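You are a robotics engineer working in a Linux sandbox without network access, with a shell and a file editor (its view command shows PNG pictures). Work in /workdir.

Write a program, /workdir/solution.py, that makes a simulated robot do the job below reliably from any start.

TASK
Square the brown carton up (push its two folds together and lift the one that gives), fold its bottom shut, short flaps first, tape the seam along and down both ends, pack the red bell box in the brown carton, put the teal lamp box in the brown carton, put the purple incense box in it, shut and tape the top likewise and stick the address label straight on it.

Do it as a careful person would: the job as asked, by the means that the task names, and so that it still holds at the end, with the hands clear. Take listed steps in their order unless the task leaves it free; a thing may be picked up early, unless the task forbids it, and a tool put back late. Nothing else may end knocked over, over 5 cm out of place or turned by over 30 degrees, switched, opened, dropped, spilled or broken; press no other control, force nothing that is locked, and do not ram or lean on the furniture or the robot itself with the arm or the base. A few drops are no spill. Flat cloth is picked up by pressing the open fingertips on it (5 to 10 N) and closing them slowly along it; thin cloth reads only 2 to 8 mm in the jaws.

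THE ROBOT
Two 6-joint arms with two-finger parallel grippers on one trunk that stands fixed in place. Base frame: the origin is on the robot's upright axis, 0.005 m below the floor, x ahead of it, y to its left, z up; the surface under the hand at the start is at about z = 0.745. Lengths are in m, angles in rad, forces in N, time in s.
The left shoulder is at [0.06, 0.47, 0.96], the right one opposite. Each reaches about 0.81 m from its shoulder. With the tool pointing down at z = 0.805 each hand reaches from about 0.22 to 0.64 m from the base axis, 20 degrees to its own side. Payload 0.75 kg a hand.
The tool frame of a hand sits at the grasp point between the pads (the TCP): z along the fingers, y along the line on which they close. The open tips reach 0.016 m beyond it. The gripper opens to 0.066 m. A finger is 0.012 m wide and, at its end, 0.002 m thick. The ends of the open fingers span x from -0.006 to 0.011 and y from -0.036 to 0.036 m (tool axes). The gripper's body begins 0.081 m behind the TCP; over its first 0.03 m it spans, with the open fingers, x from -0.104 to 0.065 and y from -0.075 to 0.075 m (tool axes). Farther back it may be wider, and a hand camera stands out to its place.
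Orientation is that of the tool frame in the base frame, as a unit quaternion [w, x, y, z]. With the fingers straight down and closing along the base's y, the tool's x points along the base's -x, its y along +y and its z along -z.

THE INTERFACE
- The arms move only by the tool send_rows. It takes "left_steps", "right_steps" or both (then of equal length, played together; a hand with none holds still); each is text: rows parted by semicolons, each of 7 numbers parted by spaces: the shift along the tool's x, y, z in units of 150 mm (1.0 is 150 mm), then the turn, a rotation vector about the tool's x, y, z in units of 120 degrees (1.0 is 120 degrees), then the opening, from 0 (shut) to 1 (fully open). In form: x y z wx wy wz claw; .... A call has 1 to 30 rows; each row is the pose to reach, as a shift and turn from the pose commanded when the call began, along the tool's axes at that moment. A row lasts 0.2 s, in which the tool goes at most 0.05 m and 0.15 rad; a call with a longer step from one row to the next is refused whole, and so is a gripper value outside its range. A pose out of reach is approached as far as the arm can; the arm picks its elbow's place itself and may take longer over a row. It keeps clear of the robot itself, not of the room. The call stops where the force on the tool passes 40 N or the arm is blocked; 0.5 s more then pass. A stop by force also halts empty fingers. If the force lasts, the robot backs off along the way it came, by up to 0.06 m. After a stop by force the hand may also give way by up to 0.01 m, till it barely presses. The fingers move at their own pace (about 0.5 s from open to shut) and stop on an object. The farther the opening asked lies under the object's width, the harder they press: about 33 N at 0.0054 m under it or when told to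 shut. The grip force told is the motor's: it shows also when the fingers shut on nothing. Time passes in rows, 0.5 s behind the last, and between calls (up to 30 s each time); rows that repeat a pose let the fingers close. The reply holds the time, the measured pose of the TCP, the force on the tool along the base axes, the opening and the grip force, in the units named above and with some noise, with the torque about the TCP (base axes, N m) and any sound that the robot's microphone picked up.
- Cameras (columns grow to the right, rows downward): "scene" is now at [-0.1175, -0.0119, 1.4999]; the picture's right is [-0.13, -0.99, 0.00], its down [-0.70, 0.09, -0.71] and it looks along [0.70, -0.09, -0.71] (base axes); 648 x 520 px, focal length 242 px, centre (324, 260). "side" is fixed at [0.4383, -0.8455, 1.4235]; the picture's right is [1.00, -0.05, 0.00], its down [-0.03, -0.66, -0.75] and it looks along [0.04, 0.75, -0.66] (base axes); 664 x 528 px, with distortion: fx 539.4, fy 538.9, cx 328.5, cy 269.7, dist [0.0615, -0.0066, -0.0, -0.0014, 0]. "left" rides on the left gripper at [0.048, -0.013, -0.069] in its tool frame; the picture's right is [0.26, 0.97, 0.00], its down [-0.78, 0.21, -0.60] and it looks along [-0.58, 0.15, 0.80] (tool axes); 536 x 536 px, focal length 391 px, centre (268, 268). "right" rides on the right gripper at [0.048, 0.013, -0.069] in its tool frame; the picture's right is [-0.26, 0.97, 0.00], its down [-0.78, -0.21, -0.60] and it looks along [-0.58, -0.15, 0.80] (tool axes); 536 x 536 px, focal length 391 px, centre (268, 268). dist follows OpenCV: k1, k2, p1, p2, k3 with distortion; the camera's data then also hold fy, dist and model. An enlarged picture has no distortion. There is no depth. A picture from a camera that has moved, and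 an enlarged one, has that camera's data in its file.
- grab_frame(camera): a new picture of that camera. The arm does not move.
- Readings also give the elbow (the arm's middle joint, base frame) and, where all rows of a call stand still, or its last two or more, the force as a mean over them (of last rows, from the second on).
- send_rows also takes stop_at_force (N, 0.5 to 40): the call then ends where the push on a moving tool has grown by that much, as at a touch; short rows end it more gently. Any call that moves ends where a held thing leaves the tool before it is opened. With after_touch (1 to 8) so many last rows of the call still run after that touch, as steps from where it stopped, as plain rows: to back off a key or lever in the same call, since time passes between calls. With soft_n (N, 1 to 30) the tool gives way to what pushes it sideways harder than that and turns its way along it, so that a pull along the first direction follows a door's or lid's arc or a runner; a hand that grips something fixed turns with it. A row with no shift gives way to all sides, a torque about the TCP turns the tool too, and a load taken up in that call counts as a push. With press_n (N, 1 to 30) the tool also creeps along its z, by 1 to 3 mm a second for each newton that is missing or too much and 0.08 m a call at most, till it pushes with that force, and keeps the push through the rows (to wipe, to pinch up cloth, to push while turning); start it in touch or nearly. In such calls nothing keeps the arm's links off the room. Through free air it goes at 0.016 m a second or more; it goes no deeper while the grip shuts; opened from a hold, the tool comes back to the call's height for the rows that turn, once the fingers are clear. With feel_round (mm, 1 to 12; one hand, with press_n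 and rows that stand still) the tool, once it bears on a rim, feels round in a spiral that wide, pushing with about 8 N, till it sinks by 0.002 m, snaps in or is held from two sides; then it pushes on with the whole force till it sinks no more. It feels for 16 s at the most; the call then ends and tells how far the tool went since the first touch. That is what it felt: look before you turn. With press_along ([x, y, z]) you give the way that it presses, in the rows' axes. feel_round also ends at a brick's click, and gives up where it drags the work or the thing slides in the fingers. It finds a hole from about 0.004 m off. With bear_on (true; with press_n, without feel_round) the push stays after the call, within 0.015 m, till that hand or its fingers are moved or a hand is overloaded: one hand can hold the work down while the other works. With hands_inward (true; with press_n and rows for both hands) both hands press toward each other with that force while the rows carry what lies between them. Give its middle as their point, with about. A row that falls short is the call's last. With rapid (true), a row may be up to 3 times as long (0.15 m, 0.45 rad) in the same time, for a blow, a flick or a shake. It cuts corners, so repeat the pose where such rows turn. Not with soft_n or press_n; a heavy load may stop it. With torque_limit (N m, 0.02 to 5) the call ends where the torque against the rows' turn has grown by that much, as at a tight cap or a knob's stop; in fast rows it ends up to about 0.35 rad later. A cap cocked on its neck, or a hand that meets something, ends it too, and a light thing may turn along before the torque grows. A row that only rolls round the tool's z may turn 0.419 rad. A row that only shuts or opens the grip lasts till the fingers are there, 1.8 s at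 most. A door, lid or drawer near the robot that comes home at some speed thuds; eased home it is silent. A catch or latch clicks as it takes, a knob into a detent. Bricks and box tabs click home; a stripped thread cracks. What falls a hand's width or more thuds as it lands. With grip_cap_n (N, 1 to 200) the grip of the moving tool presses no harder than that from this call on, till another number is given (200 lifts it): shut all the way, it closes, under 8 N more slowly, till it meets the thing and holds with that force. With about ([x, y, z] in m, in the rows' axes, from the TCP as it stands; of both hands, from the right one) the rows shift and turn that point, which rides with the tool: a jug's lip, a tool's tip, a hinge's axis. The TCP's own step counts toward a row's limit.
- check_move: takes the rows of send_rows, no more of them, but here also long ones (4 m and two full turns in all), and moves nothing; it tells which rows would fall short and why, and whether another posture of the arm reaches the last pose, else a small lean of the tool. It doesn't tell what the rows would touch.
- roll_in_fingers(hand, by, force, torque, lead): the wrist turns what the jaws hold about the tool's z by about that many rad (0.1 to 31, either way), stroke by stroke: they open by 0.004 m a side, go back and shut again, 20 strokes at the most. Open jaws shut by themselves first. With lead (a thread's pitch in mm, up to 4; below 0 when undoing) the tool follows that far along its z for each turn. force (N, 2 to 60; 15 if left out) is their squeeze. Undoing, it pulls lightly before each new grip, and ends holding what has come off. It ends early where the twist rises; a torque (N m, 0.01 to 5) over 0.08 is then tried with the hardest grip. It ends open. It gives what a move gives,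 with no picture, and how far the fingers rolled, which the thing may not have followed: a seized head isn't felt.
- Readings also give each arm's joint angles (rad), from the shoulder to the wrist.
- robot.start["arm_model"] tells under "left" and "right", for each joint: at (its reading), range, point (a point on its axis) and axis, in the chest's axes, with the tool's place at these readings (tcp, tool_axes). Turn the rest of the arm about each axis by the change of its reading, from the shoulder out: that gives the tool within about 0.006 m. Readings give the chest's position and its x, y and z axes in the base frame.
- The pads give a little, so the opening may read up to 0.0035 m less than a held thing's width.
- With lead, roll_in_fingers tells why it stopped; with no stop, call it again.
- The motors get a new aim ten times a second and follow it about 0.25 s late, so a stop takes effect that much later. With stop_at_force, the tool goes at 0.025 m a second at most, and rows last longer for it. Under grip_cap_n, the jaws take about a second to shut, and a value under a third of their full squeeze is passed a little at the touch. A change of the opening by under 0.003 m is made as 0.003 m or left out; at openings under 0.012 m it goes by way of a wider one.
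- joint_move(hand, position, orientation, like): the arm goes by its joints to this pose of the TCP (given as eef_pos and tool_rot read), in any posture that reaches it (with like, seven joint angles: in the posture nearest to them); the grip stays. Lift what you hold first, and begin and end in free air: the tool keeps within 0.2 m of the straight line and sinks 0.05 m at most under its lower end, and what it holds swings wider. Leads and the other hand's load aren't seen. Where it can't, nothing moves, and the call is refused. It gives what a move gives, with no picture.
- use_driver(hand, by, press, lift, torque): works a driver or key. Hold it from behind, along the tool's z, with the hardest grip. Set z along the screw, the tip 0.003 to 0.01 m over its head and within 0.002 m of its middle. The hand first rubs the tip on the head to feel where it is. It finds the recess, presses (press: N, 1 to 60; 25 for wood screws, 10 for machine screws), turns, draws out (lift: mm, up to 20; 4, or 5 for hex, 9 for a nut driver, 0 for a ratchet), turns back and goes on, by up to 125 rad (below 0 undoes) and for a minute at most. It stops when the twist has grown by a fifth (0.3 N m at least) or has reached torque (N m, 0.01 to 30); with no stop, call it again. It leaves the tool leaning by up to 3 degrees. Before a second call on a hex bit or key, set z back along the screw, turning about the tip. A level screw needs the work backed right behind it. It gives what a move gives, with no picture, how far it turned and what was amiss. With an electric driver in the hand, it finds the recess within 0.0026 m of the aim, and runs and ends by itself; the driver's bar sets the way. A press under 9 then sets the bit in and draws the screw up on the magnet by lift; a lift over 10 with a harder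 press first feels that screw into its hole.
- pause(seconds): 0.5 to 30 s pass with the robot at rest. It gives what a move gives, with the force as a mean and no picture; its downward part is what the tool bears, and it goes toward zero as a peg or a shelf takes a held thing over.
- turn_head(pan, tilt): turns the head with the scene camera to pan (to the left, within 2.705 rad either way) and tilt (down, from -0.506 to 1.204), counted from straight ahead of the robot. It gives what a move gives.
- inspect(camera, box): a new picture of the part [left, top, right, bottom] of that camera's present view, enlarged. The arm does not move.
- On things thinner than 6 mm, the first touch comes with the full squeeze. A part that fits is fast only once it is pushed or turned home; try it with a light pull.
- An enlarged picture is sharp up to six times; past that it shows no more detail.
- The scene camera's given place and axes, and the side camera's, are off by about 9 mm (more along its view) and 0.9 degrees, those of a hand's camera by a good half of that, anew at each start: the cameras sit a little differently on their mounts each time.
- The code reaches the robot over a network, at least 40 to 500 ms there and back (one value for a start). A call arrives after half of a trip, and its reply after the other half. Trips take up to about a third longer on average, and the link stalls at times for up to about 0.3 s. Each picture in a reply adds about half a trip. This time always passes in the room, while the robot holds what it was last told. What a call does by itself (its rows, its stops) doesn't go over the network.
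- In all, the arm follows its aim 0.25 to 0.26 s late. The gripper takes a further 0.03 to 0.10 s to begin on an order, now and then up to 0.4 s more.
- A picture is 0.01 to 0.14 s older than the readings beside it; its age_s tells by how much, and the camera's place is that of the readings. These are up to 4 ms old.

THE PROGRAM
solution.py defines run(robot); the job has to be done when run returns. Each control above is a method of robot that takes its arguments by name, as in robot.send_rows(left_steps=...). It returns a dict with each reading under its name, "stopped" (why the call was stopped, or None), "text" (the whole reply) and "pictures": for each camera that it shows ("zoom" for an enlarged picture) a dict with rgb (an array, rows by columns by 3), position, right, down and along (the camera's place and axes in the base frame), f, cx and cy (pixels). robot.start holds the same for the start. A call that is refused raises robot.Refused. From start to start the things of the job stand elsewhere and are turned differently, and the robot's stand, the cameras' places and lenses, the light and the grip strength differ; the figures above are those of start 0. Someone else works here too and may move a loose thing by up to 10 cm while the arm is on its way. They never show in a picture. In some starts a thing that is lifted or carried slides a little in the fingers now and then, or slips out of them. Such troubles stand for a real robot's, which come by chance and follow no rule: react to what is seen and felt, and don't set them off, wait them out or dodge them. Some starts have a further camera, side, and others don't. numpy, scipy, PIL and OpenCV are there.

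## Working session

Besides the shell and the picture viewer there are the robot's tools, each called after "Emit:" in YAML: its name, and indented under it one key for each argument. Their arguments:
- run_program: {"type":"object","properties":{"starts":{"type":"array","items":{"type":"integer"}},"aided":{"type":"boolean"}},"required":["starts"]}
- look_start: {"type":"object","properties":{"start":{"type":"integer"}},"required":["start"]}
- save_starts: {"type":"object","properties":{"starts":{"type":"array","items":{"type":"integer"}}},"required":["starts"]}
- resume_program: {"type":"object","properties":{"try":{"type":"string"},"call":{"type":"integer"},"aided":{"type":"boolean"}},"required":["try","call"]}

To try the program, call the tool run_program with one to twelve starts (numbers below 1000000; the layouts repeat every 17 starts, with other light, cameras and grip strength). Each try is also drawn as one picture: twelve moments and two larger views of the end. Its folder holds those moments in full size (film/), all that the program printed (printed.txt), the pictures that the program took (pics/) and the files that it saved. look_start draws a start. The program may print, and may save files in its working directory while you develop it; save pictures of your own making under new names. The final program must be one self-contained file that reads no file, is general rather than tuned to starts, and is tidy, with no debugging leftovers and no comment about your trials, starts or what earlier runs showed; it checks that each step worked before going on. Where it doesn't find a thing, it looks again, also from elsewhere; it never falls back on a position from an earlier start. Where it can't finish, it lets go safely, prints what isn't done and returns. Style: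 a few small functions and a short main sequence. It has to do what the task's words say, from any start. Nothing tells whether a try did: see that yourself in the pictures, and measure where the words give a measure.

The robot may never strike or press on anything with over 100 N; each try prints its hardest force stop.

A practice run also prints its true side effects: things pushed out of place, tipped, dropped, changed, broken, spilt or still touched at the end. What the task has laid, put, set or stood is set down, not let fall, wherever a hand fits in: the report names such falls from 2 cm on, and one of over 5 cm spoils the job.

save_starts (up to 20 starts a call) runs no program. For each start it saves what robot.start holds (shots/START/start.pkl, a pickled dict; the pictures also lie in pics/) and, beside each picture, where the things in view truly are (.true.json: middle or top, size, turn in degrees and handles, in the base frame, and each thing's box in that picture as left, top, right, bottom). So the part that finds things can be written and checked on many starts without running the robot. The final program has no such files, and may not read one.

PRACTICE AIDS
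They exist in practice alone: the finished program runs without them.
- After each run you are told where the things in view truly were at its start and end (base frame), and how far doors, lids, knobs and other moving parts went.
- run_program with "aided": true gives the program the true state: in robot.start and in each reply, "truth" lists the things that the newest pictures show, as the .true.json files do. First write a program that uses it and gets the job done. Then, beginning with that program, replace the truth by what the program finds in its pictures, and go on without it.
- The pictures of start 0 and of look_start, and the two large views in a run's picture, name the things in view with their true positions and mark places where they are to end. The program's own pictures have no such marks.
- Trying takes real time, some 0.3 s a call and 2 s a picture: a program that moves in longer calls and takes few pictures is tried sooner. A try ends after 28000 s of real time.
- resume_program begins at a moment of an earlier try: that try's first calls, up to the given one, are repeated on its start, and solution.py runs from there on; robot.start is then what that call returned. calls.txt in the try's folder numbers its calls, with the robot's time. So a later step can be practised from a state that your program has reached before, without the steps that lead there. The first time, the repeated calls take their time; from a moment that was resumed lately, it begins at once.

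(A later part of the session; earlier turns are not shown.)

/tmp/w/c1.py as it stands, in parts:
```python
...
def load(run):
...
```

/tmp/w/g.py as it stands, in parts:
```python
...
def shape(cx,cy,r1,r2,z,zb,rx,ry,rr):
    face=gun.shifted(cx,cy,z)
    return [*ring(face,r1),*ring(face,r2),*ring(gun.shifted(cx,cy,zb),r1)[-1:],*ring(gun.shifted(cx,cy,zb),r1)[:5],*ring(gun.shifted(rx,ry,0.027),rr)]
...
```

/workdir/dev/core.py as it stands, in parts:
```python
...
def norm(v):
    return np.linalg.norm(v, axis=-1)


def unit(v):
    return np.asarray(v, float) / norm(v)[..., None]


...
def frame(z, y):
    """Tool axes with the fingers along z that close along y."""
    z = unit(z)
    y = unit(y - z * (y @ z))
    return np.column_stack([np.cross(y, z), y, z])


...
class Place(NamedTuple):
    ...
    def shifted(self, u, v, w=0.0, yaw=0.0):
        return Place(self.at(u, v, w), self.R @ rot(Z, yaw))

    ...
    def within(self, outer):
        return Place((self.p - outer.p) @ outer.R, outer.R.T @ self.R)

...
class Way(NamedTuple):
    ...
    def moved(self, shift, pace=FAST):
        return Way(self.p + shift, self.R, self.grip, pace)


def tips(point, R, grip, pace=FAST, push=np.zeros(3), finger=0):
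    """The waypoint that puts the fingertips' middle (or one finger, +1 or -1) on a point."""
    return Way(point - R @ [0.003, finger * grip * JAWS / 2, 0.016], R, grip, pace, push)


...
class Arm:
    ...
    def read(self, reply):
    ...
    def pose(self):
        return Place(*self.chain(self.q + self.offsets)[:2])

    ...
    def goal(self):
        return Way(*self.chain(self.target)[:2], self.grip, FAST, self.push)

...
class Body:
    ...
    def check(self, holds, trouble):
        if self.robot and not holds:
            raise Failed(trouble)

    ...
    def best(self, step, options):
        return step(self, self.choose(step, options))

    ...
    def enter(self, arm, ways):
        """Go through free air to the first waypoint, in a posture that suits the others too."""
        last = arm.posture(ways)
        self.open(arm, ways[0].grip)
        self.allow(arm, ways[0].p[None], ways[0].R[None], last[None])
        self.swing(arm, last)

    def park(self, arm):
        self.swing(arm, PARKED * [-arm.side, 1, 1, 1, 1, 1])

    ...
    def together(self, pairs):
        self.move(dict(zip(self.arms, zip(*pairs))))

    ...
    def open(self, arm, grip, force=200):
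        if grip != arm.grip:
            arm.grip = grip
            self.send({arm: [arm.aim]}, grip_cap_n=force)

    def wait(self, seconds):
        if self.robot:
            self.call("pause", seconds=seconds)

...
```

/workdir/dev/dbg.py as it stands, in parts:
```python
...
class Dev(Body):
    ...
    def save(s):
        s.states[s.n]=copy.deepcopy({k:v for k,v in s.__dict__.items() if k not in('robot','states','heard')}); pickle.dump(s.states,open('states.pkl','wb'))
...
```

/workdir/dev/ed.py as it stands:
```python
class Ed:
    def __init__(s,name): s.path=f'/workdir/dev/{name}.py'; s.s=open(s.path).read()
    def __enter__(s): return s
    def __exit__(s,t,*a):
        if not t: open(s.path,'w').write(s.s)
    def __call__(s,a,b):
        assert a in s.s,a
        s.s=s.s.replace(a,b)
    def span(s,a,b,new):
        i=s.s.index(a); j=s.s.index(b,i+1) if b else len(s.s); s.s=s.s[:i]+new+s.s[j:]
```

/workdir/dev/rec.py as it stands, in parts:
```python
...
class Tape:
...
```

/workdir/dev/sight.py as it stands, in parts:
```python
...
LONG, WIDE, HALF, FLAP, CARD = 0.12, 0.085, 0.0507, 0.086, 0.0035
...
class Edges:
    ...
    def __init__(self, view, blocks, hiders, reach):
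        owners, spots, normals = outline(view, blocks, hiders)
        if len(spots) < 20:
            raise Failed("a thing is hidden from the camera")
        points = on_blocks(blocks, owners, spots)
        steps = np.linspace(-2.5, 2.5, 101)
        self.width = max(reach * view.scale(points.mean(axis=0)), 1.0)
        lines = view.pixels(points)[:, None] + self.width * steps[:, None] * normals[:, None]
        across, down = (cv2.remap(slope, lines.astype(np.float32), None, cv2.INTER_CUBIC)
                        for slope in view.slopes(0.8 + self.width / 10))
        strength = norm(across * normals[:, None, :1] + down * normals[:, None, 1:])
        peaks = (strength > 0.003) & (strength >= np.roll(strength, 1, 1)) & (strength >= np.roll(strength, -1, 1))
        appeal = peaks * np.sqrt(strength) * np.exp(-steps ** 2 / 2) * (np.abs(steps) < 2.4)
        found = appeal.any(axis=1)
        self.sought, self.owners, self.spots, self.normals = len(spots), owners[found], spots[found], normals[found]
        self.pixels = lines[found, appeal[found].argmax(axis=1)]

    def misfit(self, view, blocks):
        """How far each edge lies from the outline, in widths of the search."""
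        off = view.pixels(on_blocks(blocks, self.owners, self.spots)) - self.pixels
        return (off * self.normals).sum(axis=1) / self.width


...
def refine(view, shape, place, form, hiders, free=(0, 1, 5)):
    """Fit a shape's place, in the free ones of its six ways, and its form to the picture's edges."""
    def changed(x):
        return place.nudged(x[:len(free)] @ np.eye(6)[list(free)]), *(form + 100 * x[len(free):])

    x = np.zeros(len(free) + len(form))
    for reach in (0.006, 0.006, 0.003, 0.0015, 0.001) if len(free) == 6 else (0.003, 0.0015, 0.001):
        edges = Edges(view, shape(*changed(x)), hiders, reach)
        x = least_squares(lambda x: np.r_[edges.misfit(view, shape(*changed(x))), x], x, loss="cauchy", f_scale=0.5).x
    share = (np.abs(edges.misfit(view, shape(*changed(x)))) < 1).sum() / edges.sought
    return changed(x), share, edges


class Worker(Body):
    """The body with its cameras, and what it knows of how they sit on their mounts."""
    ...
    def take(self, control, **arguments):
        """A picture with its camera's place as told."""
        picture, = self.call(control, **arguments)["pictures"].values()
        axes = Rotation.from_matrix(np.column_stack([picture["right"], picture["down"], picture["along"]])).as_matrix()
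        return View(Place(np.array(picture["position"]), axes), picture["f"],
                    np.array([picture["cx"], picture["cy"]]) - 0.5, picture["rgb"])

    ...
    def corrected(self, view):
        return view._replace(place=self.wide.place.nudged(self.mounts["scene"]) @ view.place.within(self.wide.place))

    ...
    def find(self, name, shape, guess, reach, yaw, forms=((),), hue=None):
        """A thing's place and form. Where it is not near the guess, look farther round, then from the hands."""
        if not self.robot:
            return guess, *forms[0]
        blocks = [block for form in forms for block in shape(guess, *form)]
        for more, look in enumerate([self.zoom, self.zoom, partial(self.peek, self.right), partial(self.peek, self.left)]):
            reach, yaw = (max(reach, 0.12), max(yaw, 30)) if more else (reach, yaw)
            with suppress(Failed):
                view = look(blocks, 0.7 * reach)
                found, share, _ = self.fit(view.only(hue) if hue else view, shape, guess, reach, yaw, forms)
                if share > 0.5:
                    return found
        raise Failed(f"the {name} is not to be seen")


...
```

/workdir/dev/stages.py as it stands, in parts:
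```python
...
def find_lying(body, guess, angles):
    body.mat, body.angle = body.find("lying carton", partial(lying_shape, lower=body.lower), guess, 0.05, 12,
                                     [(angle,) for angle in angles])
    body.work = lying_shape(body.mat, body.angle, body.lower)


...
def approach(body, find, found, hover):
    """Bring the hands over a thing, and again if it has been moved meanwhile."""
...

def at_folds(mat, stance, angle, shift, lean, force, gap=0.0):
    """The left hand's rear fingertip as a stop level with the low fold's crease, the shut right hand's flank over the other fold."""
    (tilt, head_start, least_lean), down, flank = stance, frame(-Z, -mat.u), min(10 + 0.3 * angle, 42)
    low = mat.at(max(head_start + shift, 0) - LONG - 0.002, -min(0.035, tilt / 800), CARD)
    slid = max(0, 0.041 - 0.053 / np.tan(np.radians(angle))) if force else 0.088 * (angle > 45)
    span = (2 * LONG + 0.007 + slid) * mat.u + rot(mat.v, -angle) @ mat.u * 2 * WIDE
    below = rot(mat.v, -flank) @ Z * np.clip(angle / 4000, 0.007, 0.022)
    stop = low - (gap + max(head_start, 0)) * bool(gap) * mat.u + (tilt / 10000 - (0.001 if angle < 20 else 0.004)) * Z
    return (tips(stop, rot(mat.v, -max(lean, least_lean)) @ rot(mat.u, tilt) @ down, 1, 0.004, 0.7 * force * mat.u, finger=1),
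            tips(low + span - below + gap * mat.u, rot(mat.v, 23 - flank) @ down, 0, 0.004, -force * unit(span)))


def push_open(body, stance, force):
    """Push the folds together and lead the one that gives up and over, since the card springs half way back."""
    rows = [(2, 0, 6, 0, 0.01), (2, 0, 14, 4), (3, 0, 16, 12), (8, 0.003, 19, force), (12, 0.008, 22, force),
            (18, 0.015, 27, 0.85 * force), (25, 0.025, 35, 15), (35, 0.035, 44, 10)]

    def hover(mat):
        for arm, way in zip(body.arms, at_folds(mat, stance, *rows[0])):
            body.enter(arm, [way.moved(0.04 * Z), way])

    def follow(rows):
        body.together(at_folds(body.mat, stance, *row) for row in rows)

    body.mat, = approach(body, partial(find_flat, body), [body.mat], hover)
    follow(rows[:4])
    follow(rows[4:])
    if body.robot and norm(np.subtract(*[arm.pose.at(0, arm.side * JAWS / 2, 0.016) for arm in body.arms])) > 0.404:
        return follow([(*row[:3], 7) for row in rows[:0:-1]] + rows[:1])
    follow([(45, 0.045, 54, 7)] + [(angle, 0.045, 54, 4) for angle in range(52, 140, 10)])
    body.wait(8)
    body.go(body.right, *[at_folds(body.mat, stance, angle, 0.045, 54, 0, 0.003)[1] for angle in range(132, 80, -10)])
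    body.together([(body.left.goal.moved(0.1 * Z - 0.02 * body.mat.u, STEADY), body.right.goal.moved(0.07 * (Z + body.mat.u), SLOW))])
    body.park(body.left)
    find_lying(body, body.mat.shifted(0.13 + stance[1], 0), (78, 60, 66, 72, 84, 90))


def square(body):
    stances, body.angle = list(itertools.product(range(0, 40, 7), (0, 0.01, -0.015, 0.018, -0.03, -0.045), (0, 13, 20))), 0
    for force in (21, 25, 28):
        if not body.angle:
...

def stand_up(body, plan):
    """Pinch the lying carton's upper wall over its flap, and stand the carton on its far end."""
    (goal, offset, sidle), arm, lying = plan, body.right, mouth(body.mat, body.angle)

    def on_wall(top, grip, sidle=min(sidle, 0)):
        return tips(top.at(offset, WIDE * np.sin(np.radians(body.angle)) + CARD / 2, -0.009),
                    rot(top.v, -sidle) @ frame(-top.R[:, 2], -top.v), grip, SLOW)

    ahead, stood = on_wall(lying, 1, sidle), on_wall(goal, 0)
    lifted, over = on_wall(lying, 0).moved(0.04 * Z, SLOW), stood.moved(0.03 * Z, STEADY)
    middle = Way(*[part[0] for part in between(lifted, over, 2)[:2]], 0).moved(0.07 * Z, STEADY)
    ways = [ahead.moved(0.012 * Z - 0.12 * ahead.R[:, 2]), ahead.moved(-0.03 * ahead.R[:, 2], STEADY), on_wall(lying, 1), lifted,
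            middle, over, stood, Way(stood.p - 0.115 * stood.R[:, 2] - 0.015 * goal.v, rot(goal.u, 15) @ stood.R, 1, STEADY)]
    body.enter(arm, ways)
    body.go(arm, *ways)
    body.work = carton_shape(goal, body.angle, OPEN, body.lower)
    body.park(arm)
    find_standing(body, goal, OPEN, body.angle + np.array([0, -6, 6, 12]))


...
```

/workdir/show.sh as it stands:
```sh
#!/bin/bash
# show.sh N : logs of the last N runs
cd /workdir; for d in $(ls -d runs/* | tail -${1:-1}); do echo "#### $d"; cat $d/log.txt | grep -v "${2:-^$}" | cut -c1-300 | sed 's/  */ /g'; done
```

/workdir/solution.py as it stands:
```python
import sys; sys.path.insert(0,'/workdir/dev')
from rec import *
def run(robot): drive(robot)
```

```bash
cd /workdir; grep 'follow\|push_open' runs/072_start3/trace.txt | head -9; cat > /tmp/w/t1.py <<'E'
import sys; sys.path.insert(0,'/workdir/dev')
from rec import *
def state(run,k='*'):
    b=Worker.__new__(Worker); _,n,st=pickle.load(open(sorted(glob.glob(f'/workdir/runs/{run}/state_{k}_*.pkl'))[0],'rb')); b.__dict__.update(st); b.robot=None; return b,n
if __name__=='__main__':
  b,n=state(sys.argv[1],1); T=Tape(sys.argv[1])
  for i,(name,k,r) in enumerate(T.all[:40]):
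    if 'left_eef_pos' in r:
        b.left.read(r); b.right.read(r); l=b.left.pose.shifted(.003,.033,.016).within(b.mat); q=b.right.pose.shifted(.003,0,.016).within(b.mat)
        if l.p[2]<.03: print(n+i,((l.p+LONG*X)*1000).round(1),np.degrees(np.arcsin(l.R[:2,2])).round(),((q.p-.29*X)*1000).round(1),np.degrees(np.arcsin(q.R[:2,2])).round())
E
python3 /tmp/w/t1.py 072_start3
```

```text
96 226 follow:111 | l F[ 14 -17  -5] w66 | r F[-1  0 -8] w0 [0.438, -0.068, 0.751] y-83.0 t0 lw=2
97 231 follow:111 | l F[ 9 -9 -5] w66 | r F[-1 -1 -8] w0 [0.438, -0.069, 0.751] y-83.0 t0 lw=2
98 238 follow:111 | l F[-11  14   5] w66 | r F[-5  0  3] w0 [0.438, -0.06, 0.751] y-84.0 t0 lw=2
109 257 follow:111 | l F[ 14 -14  -5] w66 | r F[-3 -6 -8] w0 [0.441, -0.036, 0.756] y-86.0 t2 lw=2
110 262 follow:111 | l F[ 2 -1  4] w66 | r F[-1  0 -8] w0 [0.442, -0.037, 0.751] y-86.0 t0 lw=2
111 269 follow:111 | l F[-11  11   4] w66 | r F[4 1 0] w0 [0.438, -0.03, 0.751] y-89.0 t0 lw=2
122 290 follow:111 | l F[ 10 -12  -6] w66 | r F[ 3  0 -7] w0 [0.438, -0.029, 0.751] y-89.0 t0 lw=2
123 295 follow:111 | l F[  0 -10   7] w66 | r F[-1 -1 -8] w0 [0.438, -0.029, 0.751] y-89.0 t0 lw=2
124 302 follow:111 | l F[  3 -13   8] w66 | r F[-12  -8  -2] w0 [0.438, -0.029, 0.751] y-89.0 t0 lw=2
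96 [17.7 -8.7 16.8] [21.  0.] [-22.   -5.3  19.4] [-13.  -1.]
97 [41.  -3.9  9.8] [45.  0.] [-2.4 -2.3 91. ] [-4. -0.]
98 [-8.2 -0.9  6.8] [7. 0.] [16.2 -2.3  1.5] [-13.  -0.]
109 [-4.6 -6.2 17.2] [22. -0.] [-46.2  -9.5  19.5] [-12.  -1.]
110 [16.   0.3 12.3] [45. -0.] [-28.4  -6.9  91.4] [-4. -0.]
111 [-34.8   3.1   7.2] [7. 0.] [-11.1  -5.    3.9] [-13.   0.]
122 [-14.1 -12.1  20.3] [23. 13.] [-64.5 -47.5  25.6] [-13.   1.]
123 [ 11.3 -17.8  13.8] [46.  9.] [-41.5 -49.   92.7] [-4. -0.]
124 [ 18.9 -16.   13. ] [56.  8.] [-109.9  -41.1  153. ] [13. -2.]
125 [ 18.5 -16.1  12.6] [56.  8.] [-175.3  -33.9  110.3] [19. -2.]
126 [ 17.9 -16.   12.2] [56.  8.] [-175.4  -33.8  110.3] [19. -2.]
```

```bash
cd /tmp/w && cat > e1.py <<'E'
import sys; sys.path.insert(0,'/workdir/dev')
from ed import Ed
with Ed('stages') as e:
    e.span('def at_folds(','def stand_up','''def at_folds(mat, stance, angle, shift, lean, force, gap=0.0):
    """The left hand's rear fingertip as a stop level with the low fold's crease, the shut right hand's flank over the other fold."""
    (height, tilt, head_start, least_lean), down, flank = stance, frame(-Z, -mat.u), min(10 + 0.3 * angle, 42)
    low = mat.at(shift and max(head_start + shift, 0), -min(0.035, tilt / 800)) - (LONG + 0.003) * mat.u
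    slid = max(0, 0.041 - 0.053 / np.tan(np.radians(angle))) if force else 0.088 * (angle > 45)
    span = (2 * LONG + 0.007 + slid) * mat.u + rot(mat.v, -angle) @ mat.u * 2 * WIDE + CARD * Z
    below = rot(mat.v, -flank) @ Z * np.clip(angle / 4000, 0.007, 0.022)
    return (tips(low + (tilt / 10000 + height * (angle < 20)) * Z, rot(mat.v, -max(lean, least_lean)) @ rot(mat.u, tilt) @ down, 1, 0.004,
                 (0.5 * force * mat.u - 2 * Z) * (angle > 8), finger=1),
            tips(low + span - below + gap * mat.u, rot(mat.v, 23 - flank) @ down, 0, 0.004, -force * unit(span)))


def push_open(body, stance, force):
    """Push the folds together and lead the one that gives up and over, since the card springs half way back."""
    rows = [(2, 0, 14, 0, 0.012), (2, 0, 14, 0), (2, 0, 14, 5), (2, 0, 14, 10), (3, 0, 14, 14), (8, 0, 14, force),
            (12, 0.005, 21, force), (18, 0.013, 27, 0.85 * force), (25, 0.025, 35, 14), (35, 0.035, 44, 10)]

    def hover(mat):
        for arm, way in zip(body.arms, at_folds(mat, stance, *rows[0])):
            body.enter(arm, [way.moved(0.04 * Z), way])

    def follow(rows):
        body.together(at_folds(body.mat, stance, *row) for row in rows)

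    body.mat, = approach(body, partial(find_flat, body), [body.mat], hover)
    follow(rows[:6])
    follow(rows[6:])
    if body.robot and norm(body.left.pose.at(0, JAWS / 2, 0.016) - body.right.pose.at(0, 0, 0.016)) > 0.408:
        return follow([(*row[:3], 7) for row in rows[:3:-1]] + rows[:1])
    follow([(45, 0.045, 54, 7)] + [(angle, 0.045, 54, 4) for angle in range(52, 140, 10)])
    body.wait(8)
    body.go(body.right, *[at_folds(body.mat, stance, angle, 0.045, 54, 0, 0.003)[1] for angle in range(132, 80, -10)])
    body.together([(body.left.goal.moved(0.1 * Z - 0.02 * body.mat.u, STEADY), body.right.goal.moved(0.07 * (Z + body.mat.u), SLOW))])
    body.park(body.left)
    find_lying(body, body.mat.shifted(0.13 + stance[2], 0), (78, 60, 66, 72, 84, 90))


def square(body):
    body.angle = 0
    for force, height in [(21, 0.003), (25, 0.0045), (28, 0.002)]:
        if not body.angle:
            stances = itertools.product([height], range(0, 40, 7), (0, 0.01, -0.015, -0.03, -0.045), (0, 20))
            body.best(partial(push_open, force=force), stances)
    body.check(body.angle > 55, "the carton does not open")


''')
with Ed('sight') as e:
    e('''        self.pixels = lines[found, appeal[found].argmax(axis=1)]
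''','''        self.pixels, self.strength = (values[found, appeal[found].argmax(axis=1)] for values in (lines, strength))
''')
    e('''    share = (np.abs(edges.misfit(view, shape(*changed(x)))) < 1).sum() / edges.sought
''','''    share = (np.abs(edges.misfit(view, shape(*changed(x)))) < 1) @ np.minimum(edges.strength / 0.012, 1) / edges.sought
''')
    e("if share > 0.5:","if share > 0.45:")
E
python3 e1.py; cat > t2.py <<'E'
from t1 import *
b,n=state('072_start3',2); T=Tape('072_start3')
def view(b,T,i):
    name,k,r=T.all[i]; b.robot=type('R',(),{name:staticmethod(lambda **k:r)}); v=b.corrected(b.take(name,**k)); b.robot=None
    r=next(r for _,_,r in T.all[i::-1] if 'left_eef_pos' in r); b.left.read(r); b.right.read(r); return v
for i,sh,g,f in [(95,flat_shape,b.mat.shifted(-.1,0),[()]),(132,lying_shape,b.mat,[(60,)]),(146,carton_shape,b.board.shifted(.29,-.06,.187,15),[(60,)]),(164,carton_shape,b.board.shifted(.3,-.11,.187,28),[(96,)])]:
    print(i,b.fit(view(b,T,i-87),sh,g,.05,9,f)[1])
E
python3 t2.py
```

```text
95 0.9140825750938377
132 0.42401240469445206
146 0.3457126793051019
164 0.3473384925119806
```

Emit:
resume_program:
  try: "070_start3"
  call: 87
  aided: true

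```text
start 3: the program ran to its end; ended at 596 s after 135 calls; force stops 0; side effects: order gun is still touched; carton back bottom is still touched; picture: runs/073_start3/film.png
truly, at the start (base frame, m): brown carton middle [0.44, -0.084, 0.751], turned -83.0 degrees; red bell box middle [0.527, 0.228, 0.799], turned -94.0 degrees; brown carton inside top [0.395, -0.09, 0.838], turned -83.0 degrees; teal lamp box middle [0.521, 0.128, 0.791], turned -94.0 degrees; purple incense box middle [0.609, 0.172, 0.779], turned -94.0 degrees; address label middle [0.384, 0.188, 0.837], turned -94.0 degrees; brown carton left bottom flap middle [0.346, -0.061, 0.758], turned to 0.0 degrees (shut 90.0, open 0.0); brown carton front bottom flap middle [0.346, -0.096, 0.751], turned to 0.0 degrees (shut 90.0, open 0.0); brown carton left wall middle [0.435, -0.049, 0.758], turned to 2.0 degrees (shut 90.0, open 0.0); brown carton back bottom flap middle [0.368, -0.265, 0.761], turned to 0.0 degrees (shut 90.0, open 0.0); label feeder middle [0.41, 0.186, 0.799], turned -94.0 degrees; brown carton back wall middle [0.461, -0.253, 0.761], turned to 178.0 degrees (shut 90.0, open 0.0); brown carton right bottom flap middle [0.376, -0.299, 0.754], turned to -0.0 degrees (shut 90.0, open 0.0); brown carton left top flap middle [0.524, -0.038, 0.758], turned to 0.0 degrees (shut 90.0, open 0.0); brown carton front top flap middle [0.533, -0.073, 0.751], turned to 0.0 degrees (shut 90.0, open 0.0); brown carton right wall middle [0.465, -0.288, 0.754], turned to 2.0 degrees (shut 90.0, open 0.0)
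truly, at the end (base frame, m): brown carton middle [0.283, -0.143, 0.886], turned -70.0 degrees; red bell box middle [0.527, 0.229, 0.799], turned -94.0 degrees; brown carton inside top [0.365, -0.113, 0.931], turned -70.0 degrees; teal lamp box middle [0.52, 0.129, 0.791], turned -94.0 degrees; purple incense box middle [0.609, 0.173, 0.779], turned -94.0 degrees; address label middle [0.384, 0.189, 0.837], turned -94.0 degrees; brown carton left bottom flap middle [0.338, -0.042, 0.933], turned to 90.0 degrees (shut 90.0, open 0.0); red tape gun middle [0.274, 0.126, 1.0], turned -70.0 degrees; brown carton back bottom flap middle [0.408, -0.104, 0.936], turned to 90.3 degrees (shut 90.0, open 0.0); brown carton left wall middle [0.324, -0.001, 0.886], turned to 88.0 degrees (shut 90.0, open 0.0); brown carton back wall middle [0.448, -0.089, 0.886], turned to 92.0 degrees (shut 90.0, open 0.0); brown carton front bottom flap middle [0.324, -0.128, 0.936], turned to 90.3 degrees (shut 90.0, open 0.0); brown carton left top flap middle [0.324, -0.001, 0.796], turned to 0.2 degrees (shut 90.0, open 0.0); brown carton right bottom flap middle [0.394, -0.189, 0.932], turned to 90.3 degrees (shut 90.0, open 0.0); brown carton back top flap middle [0.448, -0.089, 0.792], turned to 0.6 degrees (shut 90.0, open 0.0); brown carton right wall middle [0.407, -0.23, 0.886], turned to 88.0 degrees (shut 90.0, open 0.0)
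truly, parts that move: brown carton left bottom flap turns from 90 (shut) to 0 (open) degrees: 0 at the start, 0 to 90 on the way, 90 at the end; brown carton front bottom flap turns from 90 (shut) to 0 (open) degrees: 0 at the start, -5.6 to 90.3 on the way, 90.3 at the end; brown carton left wall turns from 90 (shut) to 0 (open) degrees: 2 at the start, 2 to 135 on the way, 88 at the end; brown carton back bottom flap turns from 90 (shut) to 0 (open) degrees: 0 at the start, 0 to 90.3 on the way, 90.3 at the end; brown carton back wall turns from 90 (shut) to 0 (open) degrees: 178 at the start, 45 to 178 on the way, 92 at the end; brown carton right bottom flap turns from 90 (shut) to 0 (open) degrees: -0 at the start, -0 to 148.8 on the way, 90.3 at the end; brown carton left top flap turns from 90 (shut) to 0 (open) degrees: 0 at the start, 0 to 0.2 on the way, 0.2 at the end; brown carton front top flap turns from 90 (shut) to 0 (open) degrees: 0 at the start, -0.6 to 3.9 on the way, 0.7 at the end
```

```bash
cd /workdir; ./show.sh 1; grep 'follow\|push_open' $(ls -d runs/* | tail -1)/trace.txt | head -12;  python3 /tmp/w/t1.py 073_start3 | head -5
```

```text
#### runs/073_start3
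resume 072_start3/state_1_87_t204.6.pkl 204.6
== 1 square call 87 t=205
 chose push_open [0.003, 0, 0, 0] room 0 cpu 1
[95] flat carton [0.87] moved[0 0] 0 err[0 0] -0 0 lw=2
 chose push_open [0.0045, 0, 0, 0] room 0 cpu 1
[103] flat carton [0.88] moved[-6 1] -0 err[1 0] -0 0 lw=2
[114] lying carton [0.83] moved[-8 8] -1 90.6 err[-1 5] -0 0 
== 2 set_square call 115 t=297
 chose work_at (array([ 0.3 , -0.09]), 22, 'az', -72) room 14 cpu 4
 chose stand_up [0, -15] room 21 cpu 0
[128] standing carton [0.85] moved[-4 2] -1 89.8 err[0 0 0] -1 90 
[144] standing carton [0.85] moved[ 1 -2] -0 90.3 err[0 1 0] -0 90 lw=90
== 3 fold_flaps call 145 t=380
[163] standing carton [0.77] moved[ 0 -10] 2 88.4 err[0 1 0] -0 90 ftf=3 lbf=89 lw=88 rbf=90
 chose <lambda> 38 room 22 cpu 0
[190] standing carton [0.76] moved[1 2] -1 88.1 err[0 1 0] 0 90 bbf=90 fbf=90 lbf=90 lw=88 rbf=90
== 4 take_gun call 191 t=500
 chose lift_gun 0 room 14 cpu 0
[196] tape gun [0.9] moved[0 0] -0 err[-1 1] -0 
[206] tape gun in the hand [0.6] moved[ 3 -2] -0 err[-1 0 -1] 2 
== 5 lay_tape call 207 t=540
[209] draw_tape:355: heard: rip, rip
[210] draw_tape:355: heard: rip, rip
[211] draw_tape:355: heard: rip, rip, rip
[215] draw_tape:355: heard: rip, rip, rip, rip
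 chose tape_left_end [-0.07, 35, 38] room 15 cpu 0
FAILED Failed('no tape was drawn along the left end') check:282 < draw_tape:356 < tape_left_end:366 < best:311 < lay_tape:382 bbf=90 fbf=90 lbf=90 lw=88 rbf=90
96 226 follow:111 | l F[0 6 7] w66 | r F[  8 -12  -6] w0 [0.441, -0.074, 0.756] y-83.0 t2 lw=2
97 231 follow:111 | l F[7 6 1] w66 | r F[  2 -12  -3] w0 [0.447, -0.103, 0.778] y-84.0 t13 lw=2
98 238 follow:111 | l F[-12  14   1] w66 | r F[-6 -1  3] w0 [0.439, -0.078, 0.754] y-83.0 t1 lw=2
104 250 follow:111 | l F[2 3 9] w66 | r F[  1 -16  -7] w0 [0.441, -0.067, 0.756] y-84.0 t2 lw=2
105 255 follow:111 | l F[ 5  1 -1] w66 | r F[-1 -6 -6] w0 [0.444, -0.108, 0.751] y-83.0 t0 lw=33
106 261 follow:111 | l F[-3 17 17] w66 | r F[-11 -26   0] w0 [0.453, -0.129, 0.751] y-84.0 t0 lw=66
107 266 follow:111 | l F[2 8 7] w65 | r F[-14 -16   7] w0 [0.462, -0.205, 0.762] y-84.0 t5 lw=135
108 275 push_open:119 | l F[1 8 8] w65 | r F[-11 -16   7] w0 [0.462, -0.205, 0.762] y-84.0 t5 lw=135
109 282 push_open:120 | l F[0 8 9] w65 | r F[15  8  1] w0 [0.463, -0.203, 0.751] y-84.0 t0 lw=93
110 284 push_open:120 | l F[ 0  8 10] w65 | r F[15  6 -1] w0 [0.463, -0.203, 0.751] y-84.0 t0 lw=92
111 288 push_open:121 | l F[ 9 -9 -6] w66 | r F[ 0  1 -7] w0 [0.463, -0.203, 0.751] y-84.0 t0 lw=92
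112 293 push_open:122 | l F[11 -4  5] w66 | r F[-1  0 -8] w0 [0.463, -0.203, 0.751] y-84.0 t0 lw=92
96 [-9.5  3.2 -0.3] [14.  0.] [-8.6 -1.8 20.5] [-11.  -0.]
97 [24.   6.3  0.5] [43.  1.] [14.8 -0.6 93. ] [-3. -0.]
98 [-4.4  0.4  2. ] [14.  0.] [17.3 -0.8  1.8] [-13.   0.]
104 [-15.8   6.    2. ] [13.  0.] [-15.2  -3.6  19.4] [-12.  -1.]
105 [25.   1.8  3. ] [44.  0.] [ 0.1 -1.1 90.6] [-3. -0.]
```

```bash
cd /workdir; tail -n 24 runs/073_start3/trace.txt | cut -c1-150; grep -h 'heard' runs/06[012]_start0/log.txt | cut -c1-100 | head; grep -n 'rolling\|roll(' runs/062_start0/solution.py | cut -c1-220
```

```text
198 520 lift_gun:326 | l F[ 0 -3 17] w66 | r F[3 0 4] w22 [0.278, -0.139, 0.886] y-71.0 t90 bbf=90 fbf=90 lbf=90 lw=88 rbf=90
199 521 lift_gun:326 | l F[ 0 -3 17] w66 | r F[4 0 5] w22 [0.278, -0.139, 0.886] y-71.0 t90 bbf=90 fbf=90 lbf=90 lw=88 rbf=90
200 526 lift_gun:328 | l F[ 0 -3 17] w66 | r F[  2   0 -12] w22 [0.278, -0.139, 0.886] y-71.0 t90 bbf=90 fbf=90 lbf=90 lw=88 rbf=90
201 533 take_gun:336 | l F[ 0 -3 17] w66 | r F[14  1 -3] w22 [0.278, -0.139, 0.886] y-71.0 t90 bbf=90 fbf=90 lbf=90 lw=88 rbf=90
202 534 take_gun:336 | l F[ 0 -2 16] w66 | r F[13  4 -3] w22 [0.278, -0.139, 0.886] y-71.0 t90 bbf=90 fbf=90 lbf=90 lw=88 rbf=90
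203 534 take_gun:336 | l F[ 0 -3 16] w66 | r F[10  4 -8] w22 [0.278, -0.139, 0.886] y-71.0 t90 bbf=90 fbf=90 lbf=90 lw=88 rbf=90
204 537 take_gun:337 | l F[-1 -3 17] w66 | r F[10  3 -4] w22 [0.278, -0.139, 0.886] y-71.0 t90 bbf=90 fbf=90 lbf=90 lw=88 rbf=90
205 538 take_gun:338 | l F[ 0 -3 17] w66 | r F[12  1 -5] w22 [0.278, -0.139, 0.886] y-71.0 t90 bbf=90 fbf=90 lbf=90 lw=88 rbf=90
207 540  | l F[ 0 -3 17] w66 | r F[10  1 -6] w22 bbf=90 fbf=90 lbf=90 lw=88 rbf=90
208 545 lay_tape:374 | l F[ 0 -3 16] w66 | r F[-8  2  4] w22 bbf=90 fbf=90 lbf=90 lw=88 rbf=90
209 551 draw_tape:355 | l F[ 1 -2 15] w66 | r F[  0   1 -17] w22 bbf=90 fbf=90 lbf=90 lw=88 rbf=90
210 557 draw_tape:355 | l F[ 1 -2 16] w66 | r F[-4 -9  2] w22 bbf=90 fbf=90 lbf=90 lw=88 rbf=90
211 562 draw_tape:355 | l F[ 1 -2 16] w66 | r F[-2 -9  2] w22 bbf=90 fbf=90 lbf=90 lw=88 rbf=90
212 563 lay_tape:378 | l F[  5 -12  -4] w66 | r F[-3 -9  3] w22 bbf=90 fbf=90 lbf=90 lw=88 rbf=90
213 568 lay_tape:379 | l F[ 1 -2 -6] w66 | r F[-4 -9  3] w22 bbf=90 fbf=90 lbf=90 lw=88 rbf=90
214 569 lay_tape:379 | l F[ 2 -1 -6] w66 | r F[ -3 -10   2] w22 bbf=90 fbf=90 lbf=90 lw=88 rbf=90
215 576 draw_tape:355 | l F[ 1 -2 -6] w66 | r F[ -2 -10   3] w22 bbf=90 fbf=90 lbf=90 lw=88 rbf=90
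216 582 draw_tape:355 | l F[ 2 -1 -6] w66 | r F[ -1 -22  -5] w22 bbf=90 fbf=90 lbf=90 lw=88 rbf=90
217 583 draw_tape:355 | l F[ 1 -2 -6] w66 | r F[ -1 -23  -4] w22 bbf=90 fbf=90 lbf=90 lw=88 rbf=90
218 584 tape_left_end:364 | l F[ 5 -2 -2] w0 | r F[ -1 -24  -4] w22 bbf=90 fbf=90 lbf=90 lw=88 rbf=90
219 589 tape_left_end:364 | l F[-13  10  -1] w0 | r F[ -1 -23  -3] w22 bbf=90 fbf=90 lbf=90 lw=88 rbf=90
220 590 tape_left_end:364 | l F[-12  12  -1] w0 | r F[ -1 -23  -4] w22 bbf=90 fbf=90 lbf=90 lw=88 rbf=90
221 592 tape_left_end:365 | l F[ 4  0 25] w0 | r F[ -1 -24  -4] w22 bbf=90 fbf=90 lbf=90 lw=88 rbf=90
222 596 draw_tape:355 | l F[ 5  0 24] w0 | r F[ -2 -24  -1] w22 bbf=90 fbf=90 lbf=90 lw=88 rbf=90
[370] send_rows: None ['heard: snap']
[355] send_rows: None ['heard: rip']
[363] send_rows: None ['heard: snap']
[371] send_rows: None ['heard: rip']
[373] send_rows: None ['heard: rip, snap, rip']
[378] send_rows: None ['heard: snap']
12:            P=top.shifted(-wall,v,0,y).shifted(wall,0); roll=partial(rolling,r,P)
13:            b.heard=''; b.go(r,roll(-wall-0.012,z,t),roll(-wall-0.008,z,t),roll(-wall,z,t,8*top.u),roll(-wall,z-0.006,t,8*top.u,0.003)); roller(b,top.p,top.u)
14:            b.go(r,roll(-wall-0.012,z,t))
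17:    b.go(r,roll(-wall - 0.04, 0.02, 30, pace=STEADY), roll(-wall - 0.04, 0.09, 0, pace=STEADY),roll(0,0.12,0,pace=FAST)); b.rep('end',V,0.15)
```

View /workdir/runs/073_start3/film.png

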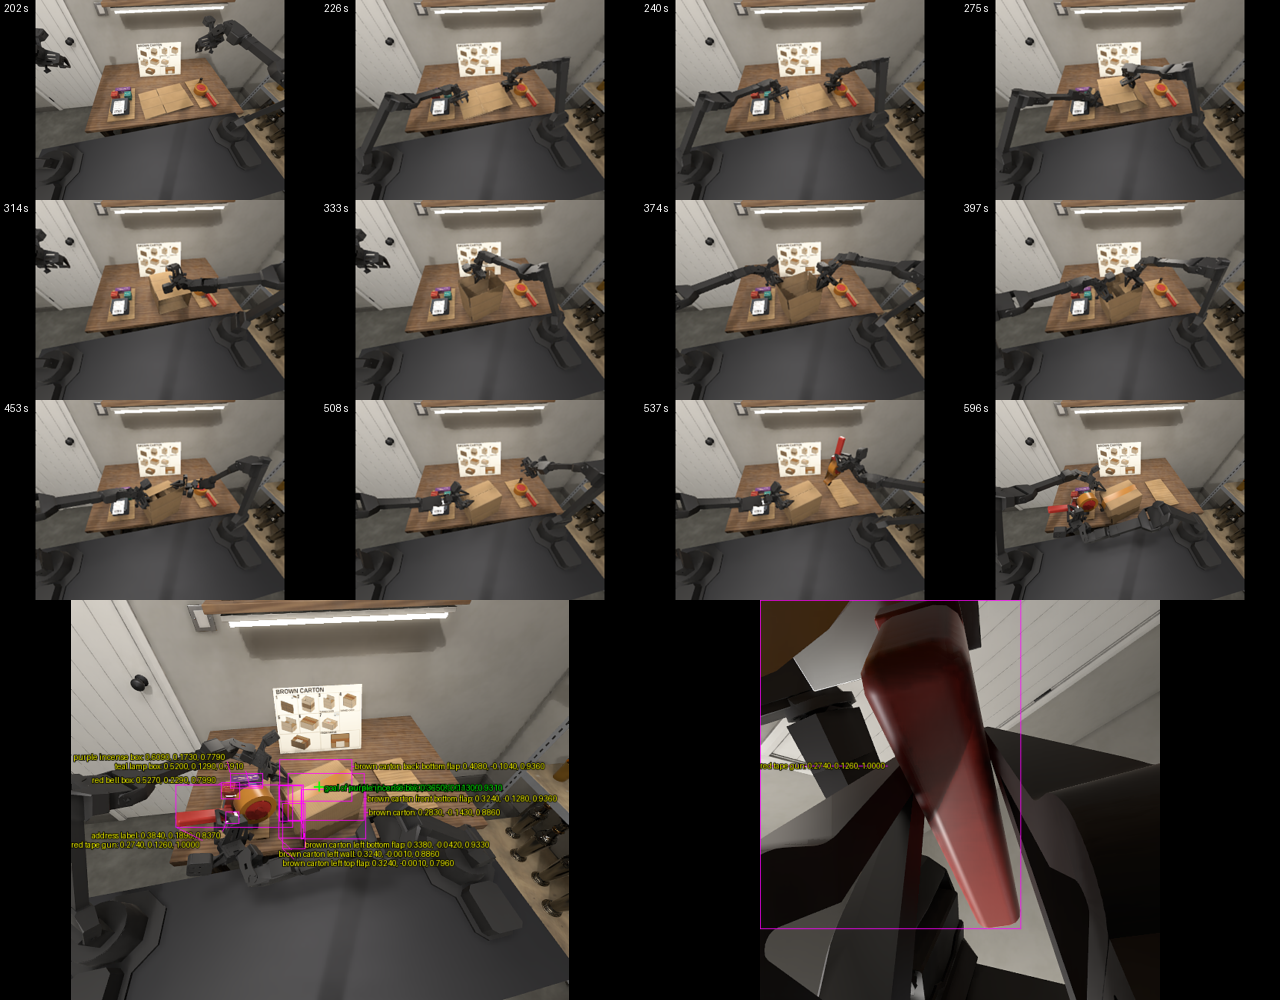

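```bash
cd /workdir
cat > /tmp/w/t3.py <<'E'
from t1 import *
run,k=sys.argv[1],int(sys.argv[2]); b,n=state(run,k); n0=min(int(f.split('_')[-2]) for f in glob.glob(f'/workdir/runs/{run}/state_*')); n0*=n0>4; T=Tape(run)
for i,(name,kw,r) in list(enumerate(T.all))[n-n0:n-n0+40]:
    if 'right_steps' in kw:
        b.right.read(r); g=(b.right.pose@b.right.gun).shifted(*ROLLER).within(b.top)
        print(n0+i,kw['right_steps'].count(';')+1,(g.p*1000).round(),'swing',round(np.degrees(np.arctan2(g.u[0],-g.u[2]))),'axis',np.degrees(g.R[[0,2],2]).round(),re.findall('heard.*',r['text']))
E
python3 /tmp/w/t3.py 073_start3 5; python3 - <<'E'
from PIL import Image
import glob
f=sorted(glob.glob('/workdir/runs/073_start3/film/*')); print([x.split('/')[-1] for x in f]); im=Image.open(f[11]); print(im.size); w,h=im.size
im.crop((int(w*.33),int(h*.38),int(w*.65),int(h*.64))).resize((1000,650),Image.BICUBIC).save('/workdir/pics/m.png')
E
sed -n 5,20p runs/062_start0/solution.py | cut -c1-200; cut -c1-200 runs/062_start0/log.txt | head -30
```

```text
208 20 [156.   0. -41.] swing -62 axis [ 0. -0.] []
209 27 [138.  -0.  19.] swing -59 axis [0. 0.] ['heard: rip, rip']
210 30 [75. -1. 13.] swing -10 axis [-0.  0.] ['heard: rip, rip']
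211 20 [-5.  0. 13.] swing -10 axis [0. 0.] ['heard: rip, rip, rip']
215 30 [-125.   -0.   12.] swing -10 axis [0. 0.] ['heard: rip, rip, rip, rip']
216 30 [-142.    1.    3.] swing 59 axis [0. 0.] []
217 2 [-146.   -0.    2.] swing 64 axis [0. 0.] []
222 18 [-149.   -0.  -39.] swing 64 axis [0. 0.] []
['00_202s.png', '01_226s.png', '02_240s.png', '03_275s.png', '04_314s.png', '05_333s.png', '06_374s.png', '07_397s.png', '08_453s.png', '09_508s.png', '10_537s.png', '11_596s.png']
(640, 400)
    b=Dev(robot,('058_start0',350)); l,r=b.left,b.right; T=0.745; B=b.B; V=np.array([0.33,-0.03,0.85])
    carry(r,r.gun)
    top=Place(np.array([0.383,-0.172,0.849]),rot(Z,-64)); wall=LONG+CARD/2+ROLLER_RADIUS-0.002
    press = tips(top.at(-0.07, 0.068, 0.004), aimed(rot(Z, -35) @ top.u, 38) @ rot(Z, -30), 0, SLOW, -13 * Z)
    b.enter(l, [press.moved(0.04 * Z+0.02*top.v), press]); b.go(l, press); b.rep('press')
    for z,sweep in ((-.006,[(70,v,0) for v in (-.036,-.032,-.028,-.024,-.02,-.016,-.008)]),(-.026,[(t,-.008,0) for t in (59,60.5,62,64,66,70)]),(-.045,[(68,-.008,y) for y in (-16,-12,-9,-6,-3,0)])):
        for t,v,y in sweep:
            P=top.shifted(-wall,v,0,y).shifted(wall,0); roll=partial(rolling,r,P)
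            b.heard=''; b.go(r,roll(-wall-0.012,z,t),roll(-wall-0.008,z,t),roll(-wall,z,t,8*top.u),roll(-wall,z-0.006,t,8*top.u,0.003)); roller(b,top.p,top.u)
            b.go(r,roll(-wall-0.012,z,t))
            if 'rip' in b.heard.replace('grip',''): break
    b.go(l,l.goal.moved(0.04*Z+0.02*top.v)); b.park(l)
    b.go(r,roll(-wall - 0.04, 0.02, 30, pace=STEADY), roll(-wall - 0.04, 0.09, 0, pace=STEADY),roll(0,0.12,0,pace=FAST)); b.rep('end',V,0.15)
[354] press | l [ 0.422 -0.066  0.868] e[5 3 3] a1.2 F[12 -6 24] w0.0 r0.54 | r [0.244 0.106 0.98 ] e[ 0  4 10] a1.9 F[  0 -15   0] w21.8 r0.46
      carton [0.46, -0.132, 0.797] yaw-64.0 tilt90 btf=90 ftf=90 ltf=91 lw=88 rtf=90 rw=88 
      roller -0.1351 -0.0252 -0.0104 t 66.3 yaw -63.0 tilt 91 
      roller -0.1361 -0.0221 -0.0116 t 65.6 yaw -63.0 tilt 91 
      roller -0.1353 -0.0185 -0.0106 t 66.2 yaw -63.0 tilt 91 
      roller -0.1357 -0.0145 -0.0126 t 65.6 yaw -62.0 tilt 91 
      roller -0.1358 -0.01 -0.0116 t 65.6 yaw -63.0 tilt 91 
      roller -0.1363 -0.0064 -0.0136 t 65.6 yaw -63.0 tilt 91 
      roller -0.1363 0.0025 -0.0116 t 65.6 yaw -63.0 tilt 91 
      roller -0.138 0.0002 -0.0326 t 54.2 yaw -63.0 tilt 91 
[371] send_rows: None ['heard: rip']
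      roller -0.1364 0.0009 -0.0319 t 56.1 yaw -63.0 tilt 91 
[373] send_rows: None ['heard: rip, snap, rip']
      roller -0.1335 -0.0113 -0.0554 t 61.9 yaw -81.0 tilt 91 
[378] send_rows: None ['heard: snap']
[379] end | l [0.466 0.389 1.157] e[0 1 0] a0.3 F[12 -3  6] w0.0 r0.46 | r [ 0.337 -0.218  1.179] e[-5  2  8] a0.7 F[ 3 12 -4] w21.8 r0.30
      carton [0.46, -0.132, 0.797] yaw-64.0 tilt90 btf=90 ftf=90 ltf=91 lw=88 rtf=90 rw=88 
```

View /workdir/pics/m.png

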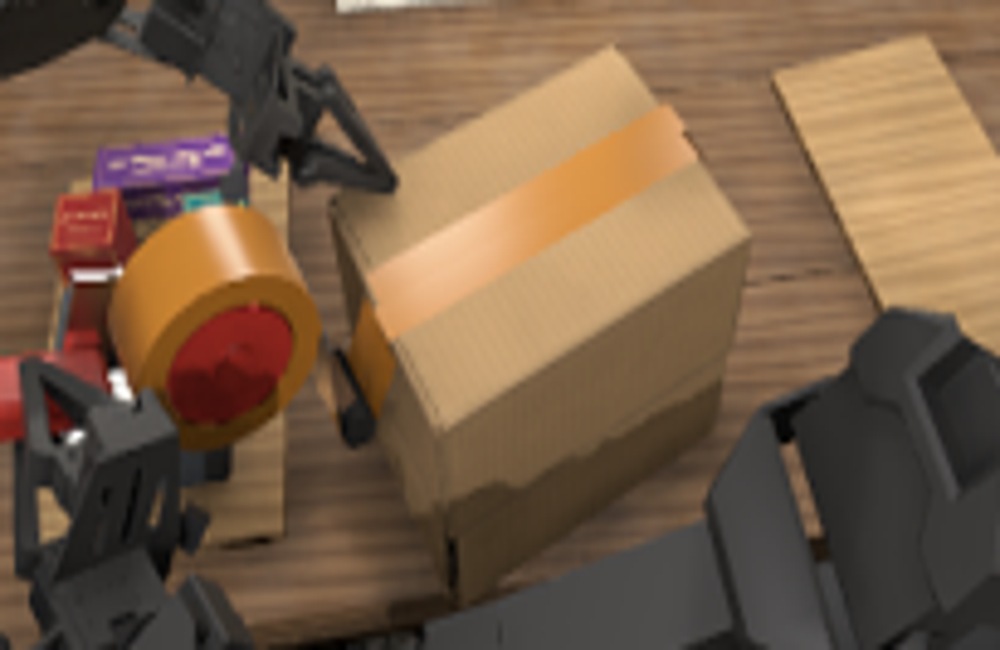

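```bash
cd /workdir; for r in 048 049 050 058; do echo "# $r"; grep -h -A3 'heard' runs/${r}_start0/log.txt | grep 'heard\|roller' | sed 's/send_rows: None//; s/  */ /g' | cut -c1-110 | tr '\n' ' ' | cut -c1-1500; echo; done; grep -n 'roll(' runs/058_start0/solution.py dev/stages_v1.py | cut -c1-260
```

```text
# 048
[146] ['heard: rip']  roller 0.1378 0.0004 -0.0329 t -54.0 yaw 136.0 tilt 90   roller 0.137 0.0004 -0.0254 t -54.4 yaw 136.0 tilt 90   roller 0.1379 -0.0007 -0.0158 t -54.3 yaw 136.0 tilt 90  [153] ['heard: rip']  roller 0.1165 -0.0011 0.0121 t -9.1 yaw 133.0 tilt 90   roller 0.1049 -0.0014 0.0117 t -9.5 yaw 136.0 tilt 90  [155] ['heard: rip']  roller 0.094 -0.0025 0.0122 t -9.9 yaw 137.0 tilt 90   roller 0.0862 -0.0032 0.0122 t -9.9 yaw 137.0 tilt 90   roller 0.0787 -0.0021 0.0117 t -9.5 yaw 136.0 tilt 90  [158] ['heard: rip']  roller 0.0678 -0.0032 0.0122 t -9.9 yaw 137.0 tilt 90   roller 0.0613 -0.0032 0.0111 t -9.1 yaw 138.0 tilt 90  [160] ['heard: rip']  roller 0.0516 -0.0039 0.0132 t -9.9 yaw 137.0 tilt 90   roller 0.0433 -0.0021 0.0127 t -9.5 yaw 138.0 tilt 90  [162] ['heard: rip']  roller 0.0348 -0.0021 0.0127 t -9.5 yaw 138.0 tilt 90   roller 0.0243 -0.0028 0.0117 t -9.5 yaw 137.0 tilt 90  [164] ['heard: rip']  roller 0.0168 -0.0039 0.0111 t -9.1 yaw 138.0 tilt 90   roller 0.0049 -0.0039 0.0122 t -9.9 yaw 138.0 tilt 90  [166] ['heard: rip']  roller -0.0026 -0.0028 0.0117 t -9.5 yaw 137.0 tilt 90  [173] ['heard: rip']  roller -0.0272 -0.0028 0.0127 t -10.4 yaw 136.0 tilt 90   roller -0.0368 -0.0032 0.0122 t -9.9 yaw 137.0 tilt 90  [175] ['heard: rip']  roller -0.0467 -0.0046 0.0122 t -9.9 yaw 138.0 tilt 89   roller -0.0573 -0.0039 0.0122 t -9.9 yaw 137.0 tilt 90  [177] ['heard: rip']  roller -0.0684 -0.0057 0.0117 t -9.5 yaw 138.0 tilt 89   roller -0.0806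 -0.0046 0.01

# 049
[194] ['heard: snap']  roller 0.2153 -0.0011 0.0645 t -2.2 yaw 137.0 tilt 90  

# 050
[186] ['heard: rip']  roller -0.1374 -0.0035 -0.0144 t 74.2 yaw -45.0 tilt 90   roller -0.1377 -0.0046 -0.0178 t 73.6 yaw -45.0 tilt 90  [188] ['heard: rip']  roller -0.1366 -0.0064 -0.0214 t 74.2 yaw -45.0 tilt 90   roller -0.137 -0.0053 -0.0298 t 73.6 yaw -45.0 tilt 90   roller -0.1377 -0.0064 -0.0377 t 73.6 yaw -46.0 tilt 90  [191] ['heard: rip']  roller -0.136 -0.0074 -0.0416 t 74.2 yaw -46.0 tilt 90   roller -0.137 -0.0074 -0.0498 t 73.6 yaw -46.0 tilt 90   roller -0.137 -0.0074 -0.0568 t 73.6 yaw -46.0 tilt 90  [196] ['heard: snap']  roller 0.2177 0.0 0.0612 t -1.8 yaw 152.0 tilt 89  

# 058
[343] ['heard: rip, rip, rip'] [344] ['heard: rip, rip, rip, rip'] [345] ['heard: rip, rip'] [348] ['heard: rip, rip, rip, rip, rip'] [356] ['heard: snap'] 

dev/stages_v1.py:133:    def roll(*arguments, **pace):
dev/stages_v1.py:136:    body.go(right, roll(0.22, 0.04, -20, pace=FAST), roll(wall + 0.03, -0.045, -65, pace=STEADY), roll(wall, -0.045, -65),
dev/stages_v1.py:137:            roll(wall, -0.045, -65, -8 * top.u), roll(wall, -0.004, -65, -8 * top.u), roll(wall + 0.005, 0.02, -60),
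dev/stages_v1.py:138:            roll(0.118, 0.022, -8, pace=STEADY), roll(0.118, ROLLER_RADIUS, -8, -9 * Z), roll(0, ROLLER_RADIUS, -8, -9 * Z))
dev/stages_v1.py:141:    body.go(right, roll(-0.118, ROLLER_RADIUS, -8, -9 * Z), roll(-0.122, 0.022, 0), roll(-wall, 0.022, 35, pace=STEADY),
dev/stages_v1.py:142:            roll(-wall - 0.008, 0.002, 66, pace=STEADY))
dev/stages_v1.py:146:    body.go(right, roll(-wall, -0.003, 66, 8 * top.u), roll(-wall, -0.045, 66, 8 * top.u), roll(-wall - 0.012, -0.04, 66))
dev/stages_v1.py:149:    body.go(right, roll(-wall - 0.04, 0.02, 30, pace=STEADY), roll(-wall - 0.04, 0.09, 0, pace=STEADY))
```

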